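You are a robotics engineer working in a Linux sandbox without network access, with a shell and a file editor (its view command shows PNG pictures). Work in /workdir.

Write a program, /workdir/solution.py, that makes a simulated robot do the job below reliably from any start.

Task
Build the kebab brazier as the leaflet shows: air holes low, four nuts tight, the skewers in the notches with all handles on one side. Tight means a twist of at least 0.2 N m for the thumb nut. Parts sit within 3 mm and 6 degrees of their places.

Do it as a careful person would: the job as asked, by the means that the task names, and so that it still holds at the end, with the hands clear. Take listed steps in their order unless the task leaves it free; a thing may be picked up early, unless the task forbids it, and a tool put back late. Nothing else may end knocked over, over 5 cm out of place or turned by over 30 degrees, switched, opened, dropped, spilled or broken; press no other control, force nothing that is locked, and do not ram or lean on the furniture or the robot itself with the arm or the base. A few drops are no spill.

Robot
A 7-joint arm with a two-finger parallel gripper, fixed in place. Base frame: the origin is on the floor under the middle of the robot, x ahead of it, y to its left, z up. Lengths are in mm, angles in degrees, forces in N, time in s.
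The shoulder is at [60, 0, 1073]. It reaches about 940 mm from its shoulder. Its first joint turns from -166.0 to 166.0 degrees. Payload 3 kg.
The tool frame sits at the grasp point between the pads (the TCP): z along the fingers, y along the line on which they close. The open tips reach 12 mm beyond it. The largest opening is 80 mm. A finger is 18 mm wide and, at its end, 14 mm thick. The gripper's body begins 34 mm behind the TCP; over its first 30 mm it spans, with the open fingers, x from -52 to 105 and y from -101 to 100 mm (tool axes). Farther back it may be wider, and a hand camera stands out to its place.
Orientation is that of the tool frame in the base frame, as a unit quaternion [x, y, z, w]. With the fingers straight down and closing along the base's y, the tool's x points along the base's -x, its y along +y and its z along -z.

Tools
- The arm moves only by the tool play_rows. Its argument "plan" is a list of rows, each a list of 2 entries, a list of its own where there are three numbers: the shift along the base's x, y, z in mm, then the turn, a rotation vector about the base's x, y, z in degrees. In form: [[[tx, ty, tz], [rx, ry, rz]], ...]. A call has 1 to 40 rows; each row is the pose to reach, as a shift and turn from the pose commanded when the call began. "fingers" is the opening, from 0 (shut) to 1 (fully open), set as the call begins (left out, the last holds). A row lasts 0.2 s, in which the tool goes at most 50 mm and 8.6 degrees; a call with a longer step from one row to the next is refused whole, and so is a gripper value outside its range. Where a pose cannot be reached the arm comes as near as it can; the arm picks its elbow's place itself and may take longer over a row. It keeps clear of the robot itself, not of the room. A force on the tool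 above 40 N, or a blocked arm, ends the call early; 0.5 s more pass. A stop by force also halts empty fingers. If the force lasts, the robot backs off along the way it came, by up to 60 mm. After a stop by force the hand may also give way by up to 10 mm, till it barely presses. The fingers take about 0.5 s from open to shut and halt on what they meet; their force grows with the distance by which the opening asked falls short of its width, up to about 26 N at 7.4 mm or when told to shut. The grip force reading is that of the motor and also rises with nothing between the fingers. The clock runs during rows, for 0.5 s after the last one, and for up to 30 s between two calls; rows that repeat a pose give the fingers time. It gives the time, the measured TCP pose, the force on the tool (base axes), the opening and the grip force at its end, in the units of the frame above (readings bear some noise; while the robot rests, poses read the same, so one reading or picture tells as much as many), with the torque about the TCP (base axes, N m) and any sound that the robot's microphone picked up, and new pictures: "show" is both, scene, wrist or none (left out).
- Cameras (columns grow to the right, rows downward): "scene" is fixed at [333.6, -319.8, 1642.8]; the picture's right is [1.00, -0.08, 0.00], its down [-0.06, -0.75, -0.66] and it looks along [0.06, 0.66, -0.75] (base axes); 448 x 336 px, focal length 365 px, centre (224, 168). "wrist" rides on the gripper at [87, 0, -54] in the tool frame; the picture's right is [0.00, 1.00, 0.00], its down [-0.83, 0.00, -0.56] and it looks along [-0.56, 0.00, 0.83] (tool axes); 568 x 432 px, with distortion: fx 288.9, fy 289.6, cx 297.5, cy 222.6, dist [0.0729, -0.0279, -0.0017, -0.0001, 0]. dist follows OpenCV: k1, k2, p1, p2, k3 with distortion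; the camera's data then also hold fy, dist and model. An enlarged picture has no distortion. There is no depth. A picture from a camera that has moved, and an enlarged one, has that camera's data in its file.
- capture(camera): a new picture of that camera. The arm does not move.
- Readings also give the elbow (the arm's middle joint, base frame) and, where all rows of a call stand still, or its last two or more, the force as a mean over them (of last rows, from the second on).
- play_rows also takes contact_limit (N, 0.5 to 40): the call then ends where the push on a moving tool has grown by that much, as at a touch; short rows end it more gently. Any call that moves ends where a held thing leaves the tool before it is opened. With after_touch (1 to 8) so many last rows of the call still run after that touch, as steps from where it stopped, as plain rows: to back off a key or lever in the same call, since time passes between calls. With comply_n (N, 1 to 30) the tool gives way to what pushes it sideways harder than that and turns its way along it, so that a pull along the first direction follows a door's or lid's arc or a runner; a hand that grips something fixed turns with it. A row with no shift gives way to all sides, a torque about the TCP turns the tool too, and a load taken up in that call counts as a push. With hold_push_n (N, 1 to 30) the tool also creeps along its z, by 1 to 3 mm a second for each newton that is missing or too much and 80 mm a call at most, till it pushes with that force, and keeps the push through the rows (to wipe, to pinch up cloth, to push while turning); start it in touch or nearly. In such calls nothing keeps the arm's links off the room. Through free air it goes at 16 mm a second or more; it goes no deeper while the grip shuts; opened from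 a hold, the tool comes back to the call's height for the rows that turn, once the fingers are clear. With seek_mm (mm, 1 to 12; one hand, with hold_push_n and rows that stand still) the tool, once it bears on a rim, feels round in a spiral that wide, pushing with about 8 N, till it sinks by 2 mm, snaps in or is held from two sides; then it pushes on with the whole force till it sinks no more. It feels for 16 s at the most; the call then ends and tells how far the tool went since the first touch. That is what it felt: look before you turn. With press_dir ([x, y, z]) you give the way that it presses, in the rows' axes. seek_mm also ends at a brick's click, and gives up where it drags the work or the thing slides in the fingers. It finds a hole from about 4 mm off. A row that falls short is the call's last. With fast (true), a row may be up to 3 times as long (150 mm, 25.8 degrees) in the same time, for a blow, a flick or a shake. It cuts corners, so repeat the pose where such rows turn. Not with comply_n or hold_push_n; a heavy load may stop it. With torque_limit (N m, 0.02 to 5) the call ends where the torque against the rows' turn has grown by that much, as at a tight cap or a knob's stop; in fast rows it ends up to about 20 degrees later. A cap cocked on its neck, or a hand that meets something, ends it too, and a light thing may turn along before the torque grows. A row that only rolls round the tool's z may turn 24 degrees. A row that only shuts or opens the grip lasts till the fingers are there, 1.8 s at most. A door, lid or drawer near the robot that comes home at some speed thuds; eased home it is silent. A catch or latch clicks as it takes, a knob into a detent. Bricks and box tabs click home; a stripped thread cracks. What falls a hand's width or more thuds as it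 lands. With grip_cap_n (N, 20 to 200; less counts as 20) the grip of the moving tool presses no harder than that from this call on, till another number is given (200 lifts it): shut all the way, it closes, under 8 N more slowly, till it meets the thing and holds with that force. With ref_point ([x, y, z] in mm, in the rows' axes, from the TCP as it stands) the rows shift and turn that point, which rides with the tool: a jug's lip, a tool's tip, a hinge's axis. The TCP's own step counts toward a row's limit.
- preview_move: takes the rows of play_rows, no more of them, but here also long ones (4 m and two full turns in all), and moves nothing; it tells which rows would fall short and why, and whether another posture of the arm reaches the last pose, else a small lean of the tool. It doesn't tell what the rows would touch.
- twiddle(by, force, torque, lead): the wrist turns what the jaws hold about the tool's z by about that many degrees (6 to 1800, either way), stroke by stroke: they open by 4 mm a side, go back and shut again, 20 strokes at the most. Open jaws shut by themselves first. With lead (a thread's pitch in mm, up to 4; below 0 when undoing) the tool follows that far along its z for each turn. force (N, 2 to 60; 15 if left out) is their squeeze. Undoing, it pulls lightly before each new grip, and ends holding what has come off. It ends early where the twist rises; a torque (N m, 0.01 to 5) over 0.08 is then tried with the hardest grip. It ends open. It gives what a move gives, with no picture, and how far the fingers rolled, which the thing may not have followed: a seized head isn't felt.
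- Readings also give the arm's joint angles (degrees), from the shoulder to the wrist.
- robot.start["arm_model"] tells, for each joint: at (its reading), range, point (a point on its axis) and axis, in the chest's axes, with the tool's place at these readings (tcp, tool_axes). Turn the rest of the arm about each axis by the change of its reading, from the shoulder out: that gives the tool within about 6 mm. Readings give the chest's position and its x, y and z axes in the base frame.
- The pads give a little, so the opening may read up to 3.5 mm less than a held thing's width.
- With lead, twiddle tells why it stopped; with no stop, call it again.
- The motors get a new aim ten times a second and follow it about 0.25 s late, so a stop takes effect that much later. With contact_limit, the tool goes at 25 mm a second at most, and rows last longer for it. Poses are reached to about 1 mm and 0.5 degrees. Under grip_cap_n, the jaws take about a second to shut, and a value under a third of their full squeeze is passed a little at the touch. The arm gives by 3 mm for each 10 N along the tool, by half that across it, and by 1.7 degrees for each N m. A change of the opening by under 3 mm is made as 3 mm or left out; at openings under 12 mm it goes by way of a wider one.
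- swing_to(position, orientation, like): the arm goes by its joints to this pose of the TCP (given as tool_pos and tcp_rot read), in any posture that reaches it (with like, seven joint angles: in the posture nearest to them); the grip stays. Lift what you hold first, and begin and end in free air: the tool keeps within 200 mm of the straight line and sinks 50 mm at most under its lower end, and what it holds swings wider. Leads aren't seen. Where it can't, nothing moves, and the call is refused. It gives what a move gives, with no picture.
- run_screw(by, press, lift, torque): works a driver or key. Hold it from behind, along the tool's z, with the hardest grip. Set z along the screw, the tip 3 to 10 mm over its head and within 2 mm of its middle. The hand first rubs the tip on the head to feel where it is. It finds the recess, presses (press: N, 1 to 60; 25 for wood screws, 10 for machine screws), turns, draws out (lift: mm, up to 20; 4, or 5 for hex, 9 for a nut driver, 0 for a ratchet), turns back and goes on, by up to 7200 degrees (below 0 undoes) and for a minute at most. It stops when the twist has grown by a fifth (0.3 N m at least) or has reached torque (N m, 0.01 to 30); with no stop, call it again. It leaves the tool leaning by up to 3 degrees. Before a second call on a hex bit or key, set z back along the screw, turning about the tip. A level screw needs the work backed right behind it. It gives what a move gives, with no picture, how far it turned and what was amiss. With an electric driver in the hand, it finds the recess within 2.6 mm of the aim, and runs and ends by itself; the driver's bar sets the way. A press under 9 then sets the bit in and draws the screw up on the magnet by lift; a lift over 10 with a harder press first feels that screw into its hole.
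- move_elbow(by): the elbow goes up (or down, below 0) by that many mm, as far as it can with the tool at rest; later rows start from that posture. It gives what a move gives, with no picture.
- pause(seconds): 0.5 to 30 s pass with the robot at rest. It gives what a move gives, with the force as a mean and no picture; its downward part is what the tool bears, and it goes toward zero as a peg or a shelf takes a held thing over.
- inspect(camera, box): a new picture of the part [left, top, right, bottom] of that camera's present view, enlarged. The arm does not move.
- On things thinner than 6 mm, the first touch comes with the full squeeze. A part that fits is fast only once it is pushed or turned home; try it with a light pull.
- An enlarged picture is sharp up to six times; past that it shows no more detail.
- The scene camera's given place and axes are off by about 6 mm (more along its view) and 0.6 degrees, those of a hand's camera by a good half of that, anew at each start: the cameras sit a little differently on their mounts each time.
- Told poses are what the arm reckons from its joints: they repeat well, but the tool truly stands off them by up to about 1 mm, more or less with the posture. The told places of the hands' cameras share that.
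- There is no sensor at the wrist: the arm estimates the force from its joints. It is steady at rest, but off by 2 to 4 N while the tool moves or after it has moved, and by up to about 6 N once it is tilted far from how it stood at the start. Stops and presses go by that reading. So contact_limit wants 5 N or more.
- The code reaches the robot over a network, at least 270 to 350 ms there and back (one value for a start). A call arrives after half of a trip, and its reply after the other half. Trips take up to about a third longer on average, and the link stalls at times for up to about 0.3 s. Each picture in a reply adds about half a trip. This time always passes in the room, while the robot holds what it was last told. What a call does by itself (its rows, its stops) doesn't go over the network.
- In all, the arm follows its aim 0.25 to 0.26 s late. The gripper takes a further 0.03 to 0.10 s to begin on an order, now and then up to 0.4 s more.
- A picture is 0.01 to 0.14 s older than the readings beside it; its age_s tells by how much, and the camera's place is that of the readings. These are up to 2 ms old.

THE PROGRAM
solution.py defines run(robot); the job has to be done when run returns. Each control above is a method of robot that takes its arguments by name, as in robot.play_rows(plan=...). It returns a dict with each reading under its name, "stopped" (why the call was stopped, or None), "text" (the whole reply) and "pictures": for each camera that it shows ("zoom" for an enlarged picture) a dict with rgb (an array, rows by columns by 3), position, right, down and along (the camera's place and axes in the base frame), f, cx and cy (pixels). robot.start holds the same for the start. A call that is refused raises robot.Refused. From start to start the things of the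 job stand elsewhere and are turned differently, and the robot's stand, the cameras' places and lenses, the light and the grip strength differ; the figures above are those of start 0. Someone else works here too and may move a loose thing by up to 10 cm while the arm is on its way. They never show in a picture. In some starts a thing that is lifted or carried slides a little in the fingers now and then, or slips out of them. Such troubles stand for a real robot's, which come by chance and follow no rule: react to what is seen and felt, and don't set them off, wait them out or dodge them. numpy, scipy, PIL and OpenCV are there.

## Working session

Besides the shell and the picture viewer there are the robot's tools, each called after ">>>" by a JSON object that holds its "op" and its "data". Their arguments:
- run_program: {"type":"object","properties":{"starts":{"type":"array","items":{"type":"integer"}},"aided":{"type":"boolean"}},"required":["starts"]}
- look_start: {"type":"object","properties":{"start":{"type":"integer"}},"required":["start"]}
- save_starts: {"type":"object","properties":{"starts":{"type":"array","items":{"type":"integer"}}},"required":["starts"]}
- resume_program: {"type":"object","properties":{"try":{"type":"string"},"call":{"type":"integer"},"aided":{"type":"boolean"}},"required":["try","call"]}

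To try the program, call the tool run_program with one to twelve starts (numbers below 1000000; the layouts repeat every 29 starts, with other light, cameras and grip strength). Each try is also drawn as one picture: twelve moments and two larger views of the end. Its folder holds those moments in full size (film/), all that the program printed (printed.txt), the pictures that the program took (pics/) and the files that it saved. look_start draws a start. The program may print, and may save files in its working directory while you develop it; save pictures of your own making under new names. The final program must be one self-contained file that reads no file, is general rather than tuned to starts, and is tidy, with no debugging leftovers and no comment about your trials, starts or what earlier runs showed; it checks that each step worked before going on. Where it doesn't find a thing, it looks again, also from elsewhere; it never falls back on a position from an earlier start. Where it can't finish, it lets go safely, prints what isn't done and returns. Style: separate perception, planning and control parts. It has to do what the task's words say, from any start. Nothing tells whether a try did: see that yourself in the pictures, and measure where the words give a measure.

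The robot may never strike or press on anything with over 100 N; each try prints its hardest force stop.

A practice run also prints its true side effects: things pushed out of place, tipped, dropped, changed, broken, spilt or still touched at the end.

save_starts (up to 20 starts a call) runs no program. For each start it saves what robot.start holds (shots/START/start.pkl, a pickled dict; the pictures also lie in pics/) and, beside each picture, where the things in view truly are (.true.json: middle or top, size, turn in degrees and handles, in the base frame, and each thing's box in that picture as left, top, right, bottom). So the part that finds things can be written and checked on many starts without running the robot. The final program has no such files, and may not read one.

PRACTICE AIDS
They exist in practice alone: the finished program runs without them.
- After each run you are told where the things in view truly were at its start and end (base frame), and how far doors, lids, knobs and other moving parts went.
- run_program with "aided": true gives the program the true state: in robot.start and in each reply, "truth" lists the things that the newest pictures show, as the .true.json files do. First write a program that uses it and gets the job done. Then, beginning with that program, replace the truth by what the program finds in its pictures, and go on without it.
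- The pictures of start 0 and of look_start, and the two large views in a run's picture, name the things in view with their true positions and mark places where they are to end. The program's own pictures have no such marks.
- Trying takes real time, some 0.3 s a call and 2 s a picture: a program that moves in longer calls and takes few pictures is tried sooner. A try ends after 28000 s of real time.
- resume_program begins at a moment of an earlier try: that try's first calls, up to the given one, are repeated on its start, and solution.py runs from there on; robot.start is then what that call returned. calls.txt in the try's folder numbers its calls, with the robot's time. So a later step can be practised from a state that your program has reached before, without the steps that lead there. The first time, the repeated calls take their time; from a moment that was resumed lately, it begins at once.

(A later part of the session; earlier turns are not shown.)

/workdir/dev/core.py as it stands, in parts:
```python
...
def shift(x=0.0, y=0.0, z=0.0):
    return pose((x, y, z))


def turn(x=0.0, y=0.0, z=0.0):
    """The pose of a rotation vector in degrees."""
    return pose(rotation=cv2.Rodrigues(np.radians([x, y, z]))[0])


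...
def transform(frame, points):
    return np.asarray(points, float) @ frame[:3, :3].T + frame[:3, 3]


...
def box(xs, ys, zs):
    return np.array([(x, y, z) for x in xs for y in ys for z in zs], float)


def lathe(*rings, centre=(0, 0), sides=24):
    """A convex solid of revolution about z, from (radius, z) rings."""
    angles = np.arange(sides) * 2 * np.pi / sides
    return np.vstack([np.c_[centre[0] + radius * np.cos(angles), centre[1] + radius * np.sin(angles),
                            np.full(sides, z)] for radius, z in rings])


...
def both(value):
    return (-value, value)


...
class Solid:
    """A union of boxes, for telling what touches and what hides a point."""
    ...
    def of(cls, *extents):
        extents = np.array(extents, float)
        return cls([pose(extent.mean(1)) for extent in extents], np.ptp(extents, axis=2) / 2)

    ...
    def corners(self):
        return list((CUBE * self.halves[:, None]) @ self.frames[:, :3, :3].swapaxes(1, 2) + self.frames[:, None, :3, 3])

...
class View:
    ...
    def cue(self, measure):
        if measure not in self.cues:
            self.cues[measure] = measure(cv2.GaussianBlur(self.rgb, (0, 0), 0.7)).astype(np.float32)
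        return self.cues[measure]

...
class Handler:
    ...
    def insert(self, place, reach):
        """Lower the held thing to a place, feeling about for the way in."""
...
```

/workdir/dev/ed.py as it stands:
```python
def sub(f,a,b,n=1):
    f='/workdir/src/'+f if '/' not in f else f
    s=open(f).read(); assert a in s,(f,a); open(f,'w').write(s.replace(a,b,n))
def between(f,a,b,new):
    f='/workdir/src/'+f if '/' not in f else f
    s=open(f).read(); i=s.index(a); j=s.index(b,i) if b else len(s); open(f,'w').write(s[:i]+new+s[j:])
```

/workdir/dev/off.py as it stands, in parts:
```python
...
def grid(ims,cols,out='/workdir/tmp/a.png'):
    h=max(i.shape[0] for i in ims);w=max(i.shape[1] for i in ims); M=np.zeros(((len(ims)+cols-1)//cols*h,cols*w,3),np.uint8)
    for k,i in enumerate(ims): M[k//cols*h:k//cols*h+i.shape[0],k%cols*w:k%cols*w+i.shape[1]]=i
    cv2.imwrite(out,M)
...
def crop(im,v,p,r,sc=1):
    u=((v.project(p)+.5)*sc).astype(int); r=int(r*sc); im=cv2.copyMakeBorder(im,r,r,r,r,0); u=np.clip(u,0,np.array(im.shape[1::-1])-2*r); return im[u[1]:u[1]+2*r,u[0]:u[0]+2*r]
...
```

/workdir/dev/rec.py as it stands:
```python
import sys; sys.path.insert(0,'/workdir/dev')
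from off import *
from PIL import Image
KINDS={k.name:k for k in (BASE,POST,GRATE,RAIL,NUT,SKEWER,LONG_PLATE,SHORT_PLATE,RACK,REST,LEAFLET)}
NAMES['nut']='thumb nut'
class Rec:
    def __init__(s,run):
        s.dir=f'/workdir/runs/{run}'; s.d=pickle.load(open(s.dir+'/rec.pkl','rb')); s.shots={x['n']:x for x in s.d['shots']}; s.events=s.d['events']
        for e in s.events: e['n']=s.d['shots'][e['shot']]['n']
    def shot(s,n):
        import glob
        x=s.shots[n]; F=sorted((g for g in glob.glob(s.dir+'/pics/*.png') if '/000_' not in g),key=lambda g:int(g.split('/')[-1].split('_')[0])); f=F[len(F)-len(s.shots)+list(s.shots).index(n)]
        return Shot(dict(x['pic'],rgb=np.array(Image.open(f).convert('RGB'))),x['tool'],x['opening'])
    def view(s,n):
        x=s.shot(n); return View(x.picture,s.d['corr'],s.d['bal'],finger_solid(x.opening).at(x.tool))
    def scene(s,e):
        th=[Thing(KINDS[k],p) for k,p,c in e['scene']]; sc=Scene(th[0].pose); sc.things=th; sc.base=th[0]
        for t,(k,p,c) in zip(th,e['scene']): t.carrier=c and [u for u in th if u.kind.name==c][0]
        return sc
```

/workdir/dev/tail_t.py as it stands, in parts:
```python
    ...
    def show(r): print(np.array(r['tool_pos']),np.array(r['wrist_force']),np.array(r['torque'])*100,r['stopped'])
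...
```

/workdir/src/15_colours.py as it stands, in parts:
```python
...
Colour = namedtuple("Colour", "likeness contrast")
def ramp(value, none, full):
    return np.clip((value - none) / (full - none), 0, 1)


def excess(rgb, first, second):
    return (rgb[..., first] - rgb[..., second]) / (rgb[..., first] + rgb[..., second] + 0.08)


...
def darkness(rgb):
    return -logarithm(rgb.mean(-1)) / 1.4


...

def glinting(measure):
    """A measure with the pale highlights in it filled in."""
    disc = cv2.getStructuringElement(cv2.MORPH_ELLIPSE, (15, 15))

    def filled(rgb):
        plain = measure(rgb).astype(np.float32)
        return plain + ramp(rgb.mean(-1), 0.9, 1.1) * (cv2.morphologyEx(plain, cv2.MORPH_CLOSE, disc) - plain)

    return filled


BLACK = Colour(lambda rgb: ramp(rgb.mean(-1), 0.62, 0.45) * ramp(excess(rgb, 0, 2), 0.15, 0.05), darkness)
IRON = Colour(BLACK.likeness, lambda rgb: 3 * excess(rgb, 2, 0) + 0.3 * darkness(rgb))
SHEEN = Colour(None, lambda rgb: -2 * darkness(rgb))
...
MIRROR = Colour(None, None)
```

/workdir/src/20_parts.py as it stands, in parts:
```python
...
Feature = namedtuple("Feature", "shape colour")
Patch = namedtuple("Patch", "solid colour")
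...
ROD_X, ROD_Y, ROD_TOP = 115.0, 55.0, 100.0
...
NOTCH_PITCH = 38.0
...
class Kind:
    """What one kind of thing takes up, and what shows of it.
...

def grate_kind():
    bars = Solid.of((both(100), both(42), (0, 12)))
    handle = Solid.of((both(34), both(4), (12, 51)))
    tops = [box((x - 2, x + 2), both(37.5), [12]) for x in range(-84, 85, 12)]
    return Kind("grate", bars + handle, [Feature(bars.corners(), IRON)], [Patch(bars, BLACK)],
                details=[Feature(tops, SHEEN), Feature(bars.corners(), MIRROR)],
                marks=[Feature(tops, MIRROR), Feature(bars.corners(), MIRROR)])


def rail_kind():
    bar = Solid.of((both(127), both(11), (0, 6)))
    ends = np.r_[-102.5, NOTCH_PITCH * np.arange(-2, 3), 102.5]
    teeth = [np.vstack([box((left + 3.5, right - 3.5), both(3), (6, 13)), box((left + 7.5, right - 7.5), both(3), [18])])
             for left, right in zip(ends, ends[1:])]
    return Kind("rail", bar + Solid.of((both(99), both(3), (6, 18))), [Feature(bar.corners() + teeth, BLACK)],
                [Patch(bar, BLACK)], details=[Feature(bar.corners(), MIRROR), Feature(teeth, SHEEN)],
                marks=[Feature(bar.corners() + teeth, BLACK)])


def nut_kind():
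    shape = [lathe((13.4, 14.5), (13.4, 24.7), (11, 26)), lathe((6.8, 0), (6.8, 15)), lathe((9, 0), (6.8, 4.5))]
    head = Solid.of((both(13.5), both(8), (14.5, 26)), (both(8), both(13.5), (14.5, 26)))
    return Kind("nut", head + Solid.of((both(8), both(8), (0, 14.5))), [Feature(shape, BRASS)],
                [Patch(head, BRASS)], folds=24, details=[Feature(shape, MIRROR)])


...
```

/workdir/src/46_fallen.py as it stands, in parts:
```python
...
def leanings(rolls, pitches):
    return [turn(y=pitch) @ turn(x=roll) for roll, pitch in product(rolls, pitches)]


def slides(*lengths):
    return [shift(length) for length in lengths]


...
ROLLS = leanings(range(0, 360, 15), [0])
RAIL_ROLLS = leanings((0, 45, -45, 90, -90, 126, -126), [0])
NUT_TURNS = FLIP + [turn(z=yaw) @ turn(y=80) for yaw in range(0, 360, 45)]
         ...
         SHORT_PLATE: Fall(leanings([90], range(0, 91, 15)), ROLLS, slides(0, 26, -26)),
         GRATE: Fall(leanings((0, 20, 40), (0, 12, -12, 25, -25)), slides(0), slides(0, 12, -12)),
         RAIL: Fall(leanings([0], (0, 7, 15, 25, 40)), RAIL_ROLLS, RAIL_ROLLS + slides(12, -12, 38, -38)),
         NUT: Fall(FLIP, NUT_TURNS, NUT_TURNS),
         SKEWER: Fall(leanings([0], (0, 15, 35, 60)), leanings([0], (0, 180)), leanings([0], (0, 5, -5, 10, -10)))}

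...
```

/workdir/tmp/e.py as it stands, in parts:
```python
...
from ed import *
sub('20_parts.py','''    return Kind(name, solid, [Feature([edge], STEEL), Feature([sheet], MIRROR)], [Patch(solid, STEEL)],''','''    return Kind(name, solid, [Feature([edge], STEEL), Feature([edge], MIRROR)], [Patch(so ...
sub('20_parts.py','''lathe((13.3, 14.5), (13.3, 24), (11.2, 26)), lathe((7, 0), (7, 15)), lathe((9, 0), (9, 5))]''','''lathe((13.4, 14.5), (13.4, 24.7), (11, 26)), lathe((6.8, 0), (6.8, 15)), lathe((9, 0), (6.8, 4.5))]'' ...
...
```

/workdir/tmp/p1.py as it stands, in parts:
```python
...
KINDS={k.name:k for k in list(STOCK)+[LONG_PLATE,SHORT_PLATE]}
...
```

View /workdir/tmp/a.png

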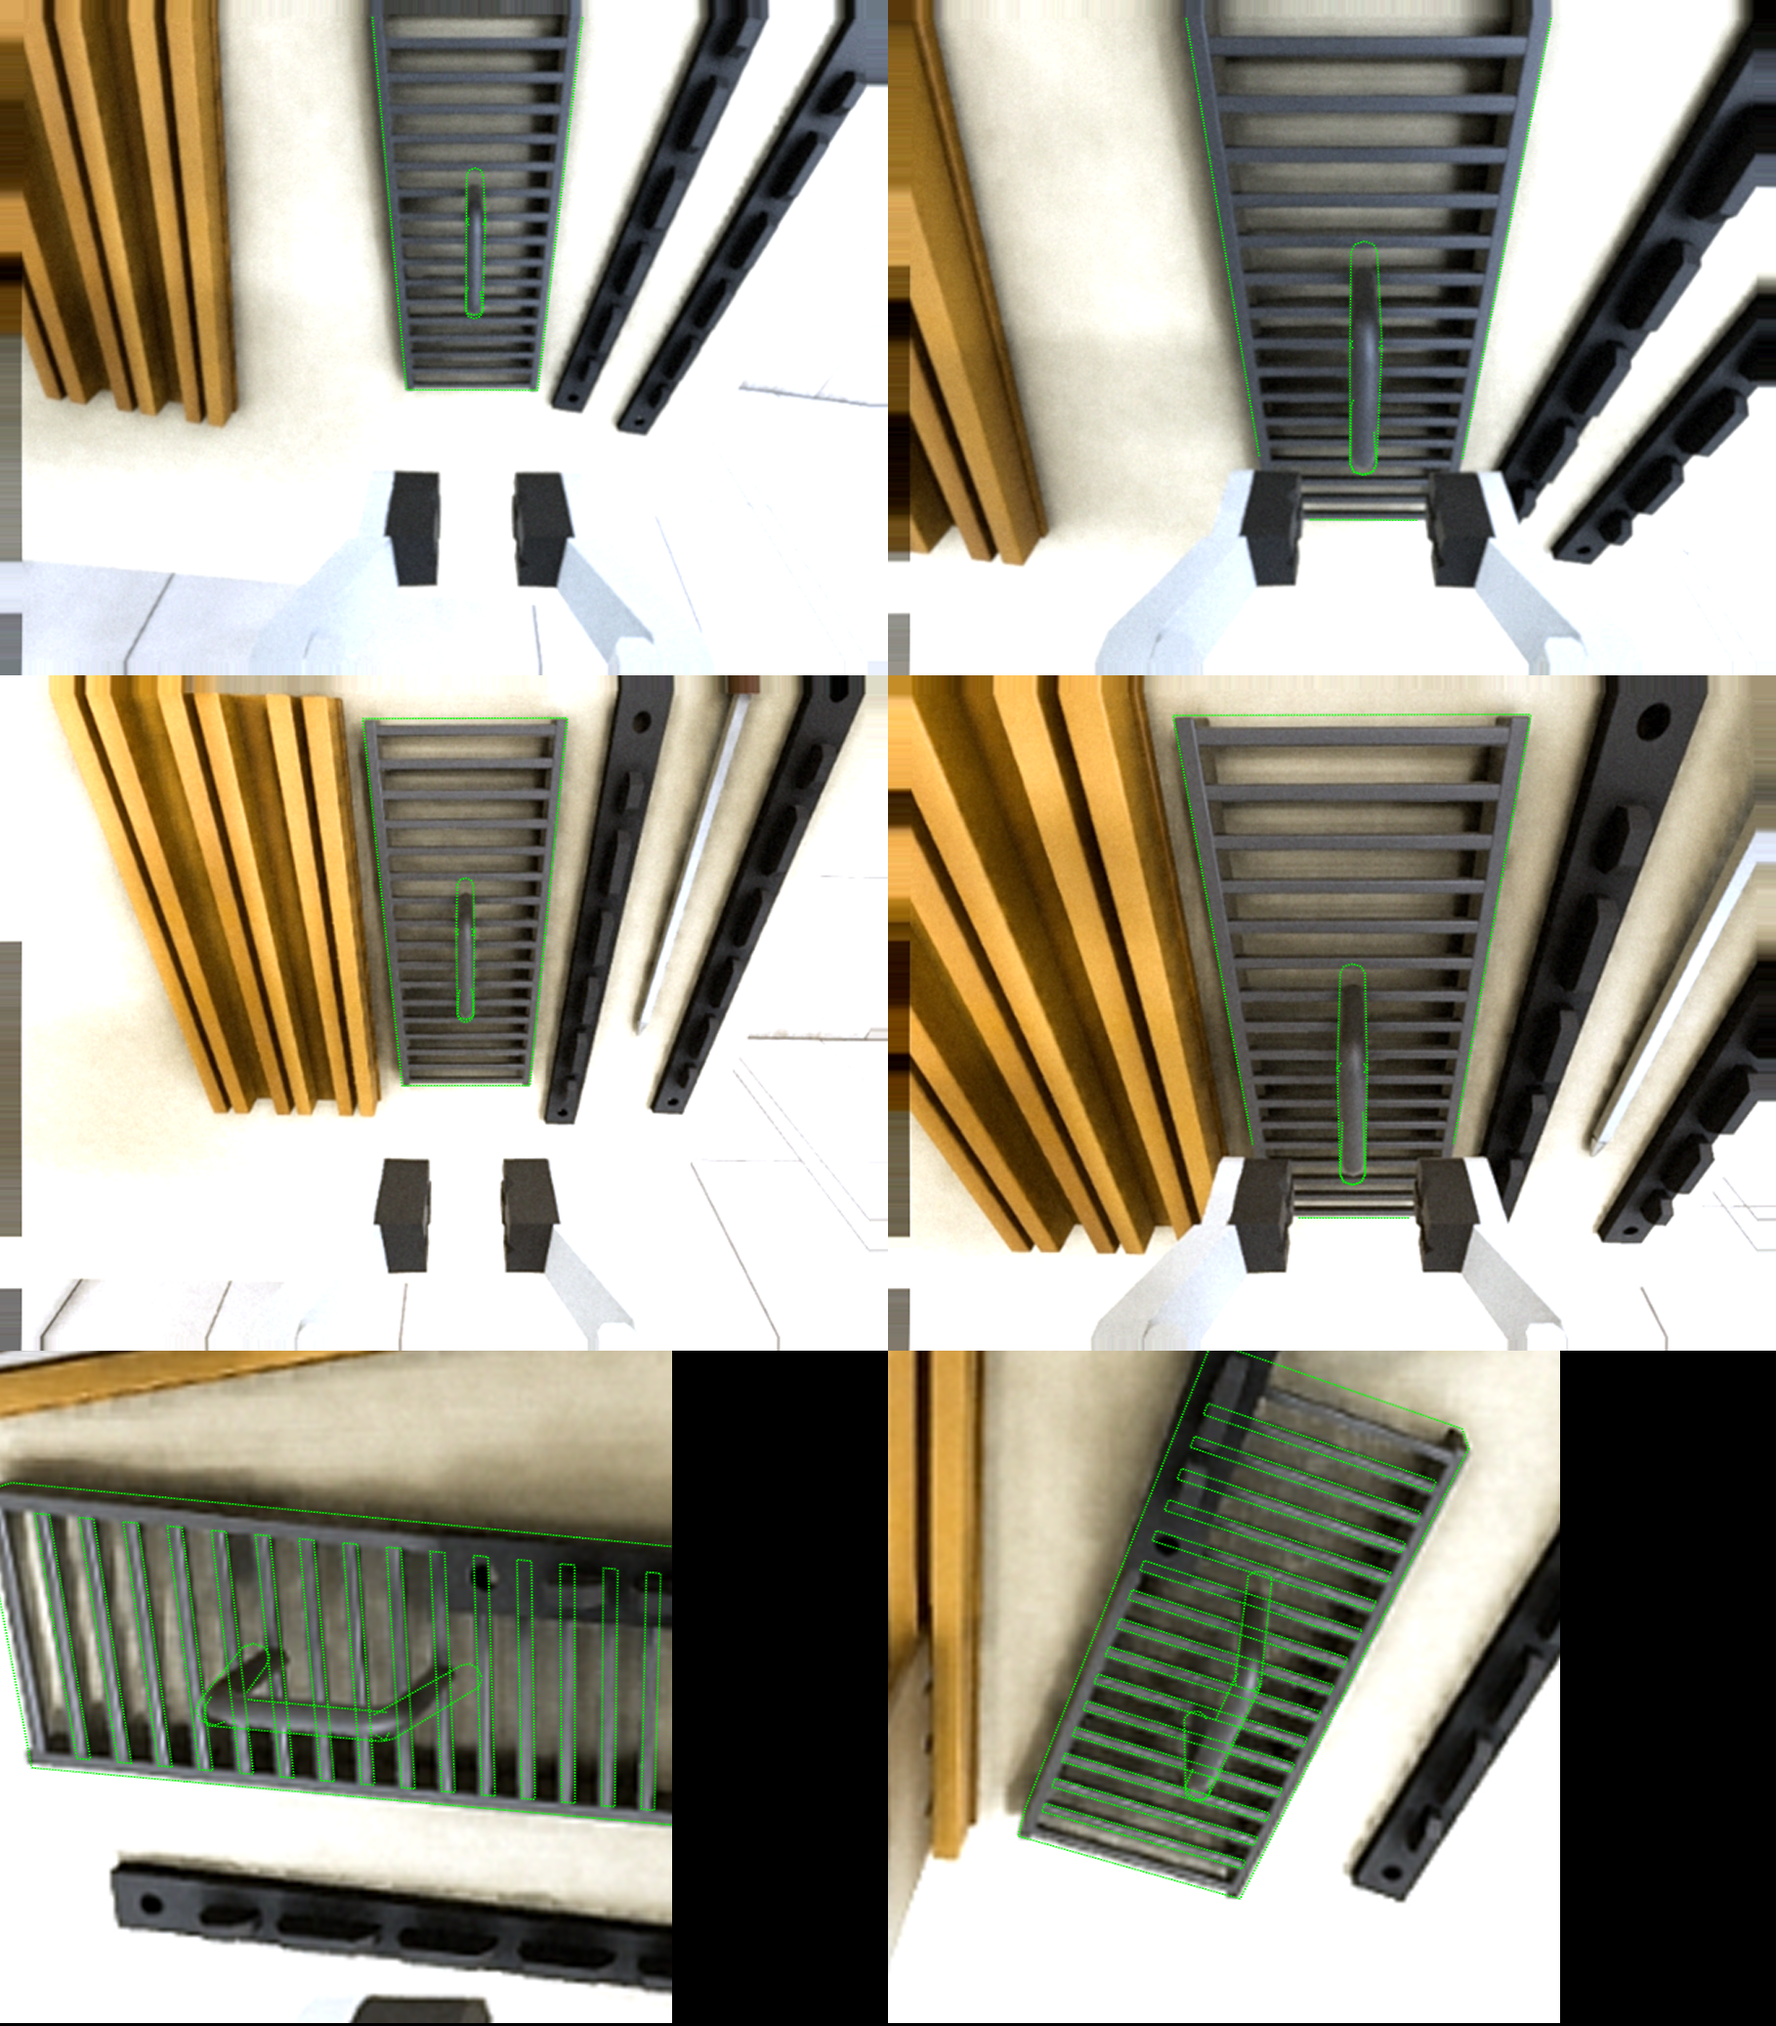

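```bash
cd /workdir; python3 - <<'E'
import sys; sys.path.insert(0,'dev')
from ed import *
sub('15_colours.py','''def glinting(''','''def stripes(rgb):
    """Likeness to close bars that are not of wood."""
    ridges = cv2.morphologyEx(darkness(rgb), cv2.MORPH_CLOSE, np.ones((9, 9))) - darkness(rgb)
    ridges = ramp(ridges, 0.03, 0.1) * ramp(excess(rgb, 0, 2), 0.25, 0.15)
    return ramp(cv2.GaussianBlur(ridges, (0, 0), 4), 0.15, 0.35)


def glinting(''')
sub('15_colours.py','IRON = Colour(BLACK.likeness,','IRON = Colour(stripes,')
between('20_parts.py','def grate_kind','def nut_kind','''def grate_kind():
    bars = Solid.of((both(100), both(42), (0, 12)))
    tops = [box((x - 2, x + 2), both(37.5), [12]) for x in range(-96, 97, 12)]
    sides = [box(both(100), (y - 2, y + 2), [12]) for y in both(40)]
    handle = [transform(shift(0, 0, 47) @ turn(y=90), lathe((4, -23), (4, 23), sides=8))]
    handle += [np.vstack([lathe((4, 12), centre=(24 * side, 0), sides=8), lathe((4, 47), centre=(21 * side, 0), sides=8)])
               for side in (-1, 1)]
    return Kind("grate", bars + Solid.of((both(28), both(4), (12, 51))), [Feature(bars.corners(), IRON)],
                [Patch(bars, IRON)], details=[Feature(tops, SHEEN), Feature(sides + handle, MIRROR)],
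                marks=[Feature(tops + sides, MIRROR), Feature(handle, MIRROR)])


def rail_kind():
    bar = Solid.of((both(127), both(11), (0, 6)))
    ends = np.r_[-102.5, NOTCH_PITCH * np.arange(-2, 3), 102.5]
    teeth = [np.vstack([box((left + 3.5, right - 3.5), both(3), (6, 13)), box((left + 7.5, right - 7.5), both(3), [18])])
             for left, right in zip(ends, ends[1:])]
    holes = [lathe((3.8, 6), centre=(x, 0), sides=12) for x in both(ROD_X)]
    whole = Feature(bar.corners() + teeth, BLACK)
    return Kind("rail", bar + Solid.of((both(99), both(3), (6, 18))), [whole], [Patch(bar, BLACK)],
                details=[Feature(bar.corners(), MIRROR), Feature(teeth, SHEEN)],
                marks=[whole, Feature(teeth + holes, MIRROR)])


''')
sub('46_fallen.py','slides(0), slides(0, 12, -12))','slides(0, 4, -4), slides(0, 12, -12, 24, -24))')
sub('46_fallen.py','leanings((0, 45, -45, 90, -90, 126, -126), [0])','leanings((0, 20, -20, 45, -45, 90, -90, 126, -126), [0])')
sub('46_fallen.py','RAIL_ROLLS + slides(12, -12, 38, -38)','RAIL_ROLLS + slides(12, -12, 38, -38, 76, -76)')
sub('46_fallen.py','leanings([0], (0, 180)), leanings','[turn(), turn(z=180)], leanings')
E
python3 dev/build.py; python3 tmp/f1.py "rail,grate"; python3 - <<'E'
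import sys; sys.path.insert(0,'/workdir/dev')
from rec import *
ims=[]
for s,i in ((0,9),(1,7),(8,10),(10,10),(16,9),(16,3)):
    R=Rec(f'028_start{s}'); d=R.d['drops'][i]
    for n in d['shots'][:2]:
        v=R.view(n); a=show(v,1); b=cv2.cvtColor((v.cue(IRON.likeness)*255).astype(np.uint8),cv2.COLOR_GRAY2BGR); c=np.r_[d['place'][:2],750]
        ims+= [crop(a,v,c,120),crop(b,v,c,120)]
grid(ims,8,'/workdir/tmp/b.png')
E
```

```text
built 2017 lines
0 3 rail 10.1s ['714/1052', '711/1049', '591/1043'] tilt 83 (array([-0.1,  0.8, -0.6]), 82)
0 9 grate 7.0s ['2826/3343', '1378/3554'] tilt 3 (array([-0.9,  0.6,  0.8]), 3)
0 11 rail 3.3s ['483/637'] tilt 0 (array([-0.2,  0.7, -0.1]), 0)
1 3 rail 2.7s ['764/1000'] tilt 47 (array([-0.2,  0.9, -1.7]), 41)
1 7 grate 4.7s ['2746/3219'] tilt 14 (array([-0.2, -0. ,  1.6]), 13)
1 9 rail 2.4s ['769/1022'] tilt 91 (array([0.5, 0.7, 0. ]), 90)
8 3 rail 9.3s ['410/933', '404/995', '375/1119'] tilt 159 (array([1.9, 0.1, 0.9]), 21)
8 10 grate 11.6s ['2252/3152', '1497/2893', '1435/3267'] tilt 9 (array([-0.8, -2. , -0.4]), 9)
10 3 rail 10.1s ['589/1002', '588/1002', '482/948'] tilt 4 (array([1.1, 0.3, 0.2]), 4)
10 10 grate 6.6s ['2622/3367', '1690/3311'] tilt 5 (array([ 1.6, -0.7,  0.2]), 6)
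10 12 rail 9.3s ['654/944', '545/949', '533/952'] tilt 2 (array([ 0.8, -0.2,  0.3]), 0)
13 3 rail 7.7s ['489/950', '390/1003', '333/1024'] tilt 58 (array([ -0.5,   3. , -10.6]), 10)
13 9 grate 11.6s ['2466/3507', '2077/3440', '2021/3557'] tilt 28 (array([ 0.3, -0.2,  0.3]), 28)
13 10 rail 2.6s ['679/840'] tilt 1 (array([ 0.6, -0.5,  0.1]), 0)
16 3 rail 9.0s ['508/929', '546/1083', '542/1083'] tilt 23 (array([-59.1,  67.9,  -7. ]), 4)
16 9 grate 4.6s ['2578/2938'] tilt 10 (array([-0.3,  0.3, -0. ]), 10)
16 11 rail 3.0s ['801/1003'] tilt 20 (array([1.1, 1.2, 0.2]), 0)
```

View /workdir/tmp/b.png

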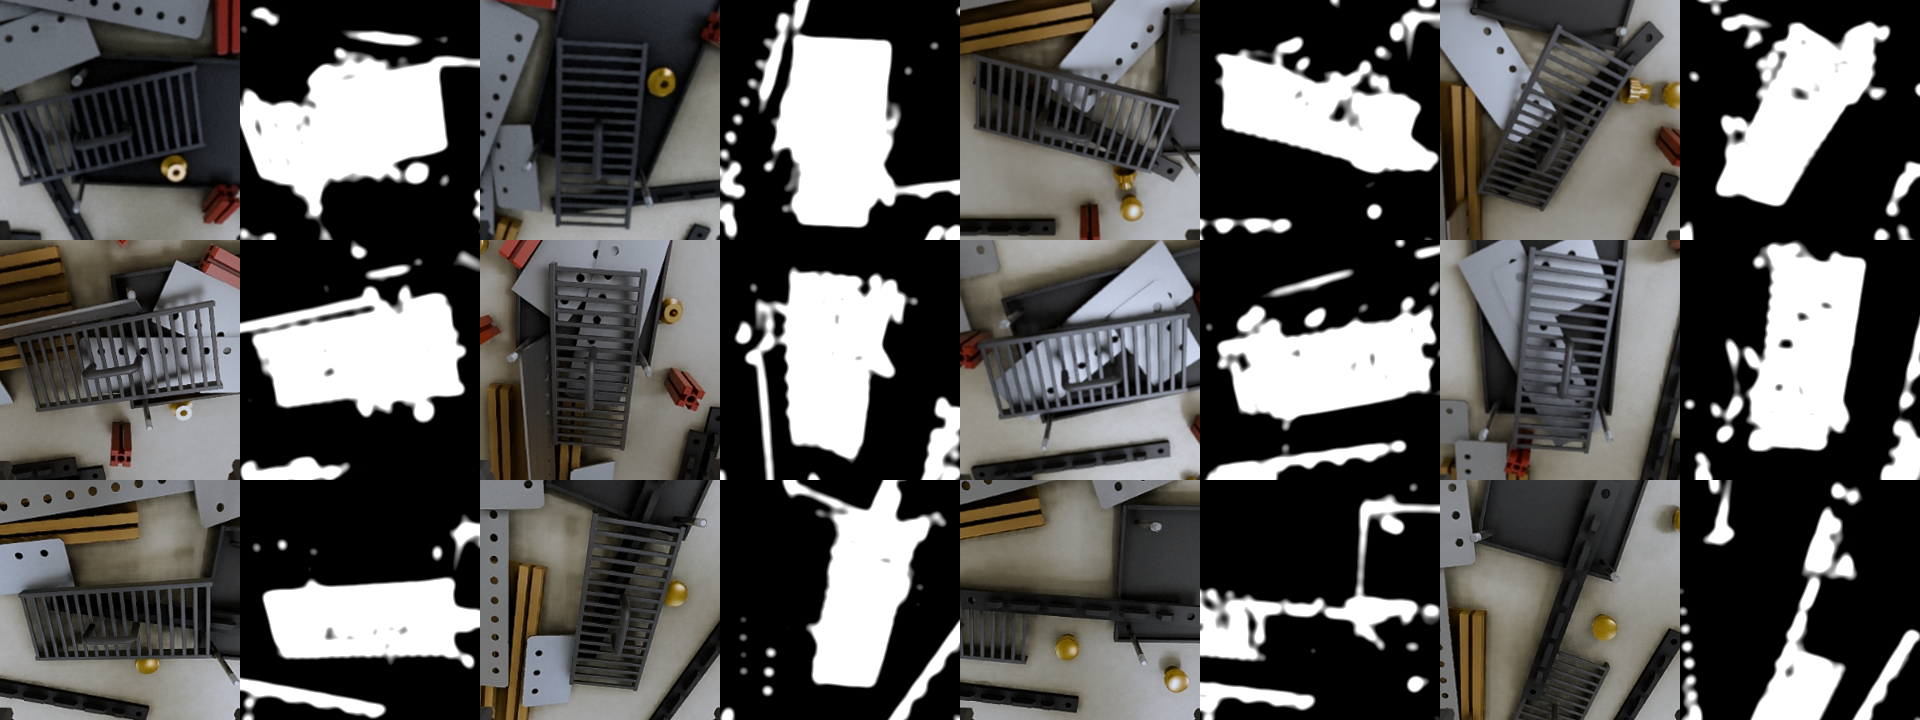

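```bash
cd /workdir
grep -h twiddle runs/023_start1/out.txt runs/023_start8/out.txt | cut -c1-260 | head -34; cat tmp/d5.py tmp/p1.py dev/par.sh
```

```text
 570   twiddle {'by': 1800, 'lead': 1, 'torque': 0.3} rolled 1120.0 z 115.4 None
 632   twiddle {'by': np.float64(1491.0594430498968), 'lead': 1, 'torque': 0.3} rolled 900.0 z 113.1 None
 657   twiddle {'by': 827.9999999999999, 'lead': 1, 'torque': 0.3} rolled 136.0 z 113.0 the twist at the wrist rose to the torque asked for
 673   twiddle {'by': 90, 'lead': 1, 'torque': 0.44999999999999996} rolled 90.0 z 112.7 None
 772   twiddle {'by': 1800, 'lead': 1, 'torque': 0.3} rolled 1110.0 z 116.9 None
 834   twiddle {'by': 1800, 'lead': 1, 'torque': 0.3} rolled 890.0 z 113.0 None
 867   twiddle {'by': 827.9999999999999, 'lead': 1, 'torque': 0.3} rolled 184.0 z 112.8 the twist at the wrist rose to the torque asked for
 876   twiddle {'by': 90, 'lead': 1, 'torque': 0.44999999999999996} rolled 90.0 z 112.7 None
 971   twiddle {'by': 1800, 'lead': 1, 'torque': 0.3} rolled 1120.0 z 115.6 None
1033   twiddle {'by': np.float64(1563.0594430499132), 'lead': 1, 'torque': 0.3} rolled 900.0 z 112.7 None
1059   twiddle {'by': 827.9999999999999, 'lead': 1, 'torque': 0.3} rolled 136.0 z 113.9 the twist at the wrist rose to the torque asked for
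1074   twiddle {'by': 90, 'lead': 1, 'torque': 0.44999999999999996} rolled 90.0 z 114.3 None
1173   twiddle {'by': 1800, 'lead': 1, 'torque': 0.3} rolled 1140.0 z 116.8 None
1235   twiddle {'by': 1800, 'lead': 1, 'torque': 0.3} rolled 900.0 z 113.6 None
1260   twiddle {'by': np.float64(843.059443049913), 'lead': 1, 'torque': 0.3} rolled 135.0 z 112.6 the twist at the wrist rose to the torque asked for
1276   twiddle {'by': 90, 'lead': 1, 'torque': 0.44999999999999996} rolled 90.0 z 113.6 None
 634   twiddle {'by': 1800, 'lead': 1, 'torque': 0.3} rolled 1120.0 z 116.3 None
 694   twiddle {'by': 1800, 'lead': 1, 'torque': 0.3} rolled 890.0 z 114.8 None
 729   twiddle {'by': np.float64(1287.3125409379309), 'lead': 1, 'torque': 0.3} rolled 184.0 z 114.4 the twist at the wrist rose to the torque asked for
 738   twiddle {'by': 90, 'lead': 1, 'torque': 0.44999999999999996} rolled 90.0 z 114.3 None
 835   twiddle {'by': 1800, 'lead': 1, 'torque': 0.3} rolled 1130.0 z 117.4 None
 921   twiddle {'by': 1800, 'lead': 1, 'torque': 0.3} rolled 1032.0 z 116.2 the twist at the wrist rose to the torque asked for
 937   twiddle {'by': 90, 'lead': 1, 'torque': 0.44999999999999996} rolled 90.0 z 116.3 None
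1038   twiddle {'by': 1800, 'lead': 1, 'torque': 0.3} rolled 1100.0 z 117.2 None
1099   twiddle {'by': 1800, 'lead': 1, 'torque': 0.3} rolled 890.0 z 115.1 None
1133   twiddle {'by': np.float64(1395.3125409379554), 'lead': 1, 'torque': 0.3} rolled 184.0 z 115.2 the twist at the wrist rose to the torque asked for
1140   twiddle {'by': 90, 'lead': 1, 'torque': 0.44999999999999996} rolled 90.0 z 115.0 None
1269   twiddle {'by': 1800, 'lead': 1, 'torque': 0.3} rolled 1110.0 z 117.2 None
1340   twiddle {'by': 1800, 'lead': 1, 'torque': 0.3} rolled 1080.0 z 113.6 None
1360   twiddle {'by': np.float64(855.3125409379553), 'lead': 1, 'torque': 0.3} rolled 1.0 z 113.5 the twist at the wrist rose to the torque asked for
1368   twiddle {'by': 90, 'lead': 1, 'torque': 0.44999999999999996} rolled 90.0 z 113.4 None
import sys; sys.path.insert(0,'/workdir/dev')
from off import *
import core
core.DEBUG=len(sys.argv)==2
for s in sys.argv[1:]:
    vs,corr,bal,B,st=replay(s if '_' in s else f'0{18+int(s)//10}_start{s}'); t0=time.time()
    sc=Scene(B); sc.take_stock(vs); pickle.dump((corr,bal,B,[(t.kind.name,t.pose) for t in sc.things],st),open(f'/workdir/tmp/scene{s.split("start")[-1]}.pkl','wb'))
    E={}
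    for t in sc.things:
        e=terr(t.kind,t.pose,st['truth'])
        if e is not None: E.setdefault(t.kind.name[:6],[]).append('%.1f/%.1f'%(np.linalg.norm(e[:3]),e[3]))
    print(s,'z %.1f'%B[2,3],'corr',(corr[:3,3]-HE2[int(s)][0][:3]) if s.isdigit() and int(s) in HE2 else '',[k.name for k in sc.missing()],'; '.join(k+' '+' '.join(v) for k,v in E.items()))
    if core.DEBUG:
        ims=[]
        for v in [vs[i] for i in(1,3,6,7,8,9)]:
            im=show(v)
            for t in sc.things: draw(im,v,t.kind.features,t.pose,others=sc.solid(t))
            ims.append(im)
        grid(ims,3)
import sys; sys.path.insert(0,'/workdir/dev')
from off import *
KINDS={k.name:k for k in list(STOCK)+[LONG_PLATE,SHORT_PLATE]}
def mkscene(s):
    c,b,B,T,st=pickle.load(open(f'/workdir/tmp/scene{s}.pkl','rb'))
    sc=Scene(B); rack=None
    for n,p in T[1:]:
        sc.things.append(Thing(KINDS[n],p,rack if 'plate' in n else None))
        if n=='rack': rack=sc.things[-1]
    feet=np.vstack([t.skin for t in sc.things]); sc.ground=cv2.convexHull(np.float32(feet[feet[:,2]<sc.table+12,:2]))[:,0]
    return sc,st
def gd(g): 
    r=Rotation.from_matrix(g.tool[:3,:3]).as_euler('ZXY',degrees=True)
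    return '(x%d y%d r%d p%d)'%(g.tool[0,3],round(yaw_of(g.tool)),round(np.degrees(np.arcsin(g.tool[2,1]))),round(np.degrees(np.arcsin(g.tool[2,0]))))
def simulate(sc,k):
    pl=Planner(k,sc); out=[]; bad=[]
    for i,kind in enumerate(STEPS):
        o=[]
        for it in range(30):
            if not pl.scene.loose(kind): break
            p=pl.next_move(kind); tag=''
            if p and p.carrier is None: tag='PARK '+p.thing.kind.name
            if p and p.carrier is not None and p.carrier.kind is RACK:
                pl.scene.move(p.carrier,p.place.frame@inverse(p.pick.frame)@p.carrier.pose); o.append('TOW %.0f c%.0f%s'%(distance(p.pick.frame,p.place.frame),p.cost,gd(p.grip))); continue
            if p is None:
                o.append('NONE %s'%[transform(inverse(sc.base.pose),t.pose[:3,3]).round().tolist()+[int(k.radius(t.centre))] for t in pl.scene.loose(kind)]); bad+=pl.scene.loose(kind)
                pl=pl.supposing(pl.scene.loose(kind),[Thing(kind,x,sc.base) for x in pl.free_seats(kind)]); break
            pl=pl.after(p)
            if tag or p.cost>15: o.append(tag+'%.0f'%p.cost+gd(p.grip))
        if o: out.append(kind.name[:5]+': '+', '.join(o))
    return out,bad
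if __name__=='__main__':
  for s in sys.argv[1:]:
    sc,st=mkscene(s); t0=time.time(); out,bad=simulate(sc,Kinematics(st))
    print(s,'%.0fs'%(time.time()-t0),' | '.join(out),flush=True)
#!/bin/bash
# usage: par.sh script  (runs over layouts 0..19 on two cores)
export OMP_NUM_THREADS=1 OPENBLAS_NUM_THREADS=1
python3 $1 0 1 2 3 4 5 6 7 8 9 > /workdir/tmp/o1 2>&1 & python3 $1 10 11 12 13 14 15 16 17 18 19 > /workdir/tmp/o2 2>&1; wait; cat /workdir/tmp/o1 /workdir/tmp/o2
```

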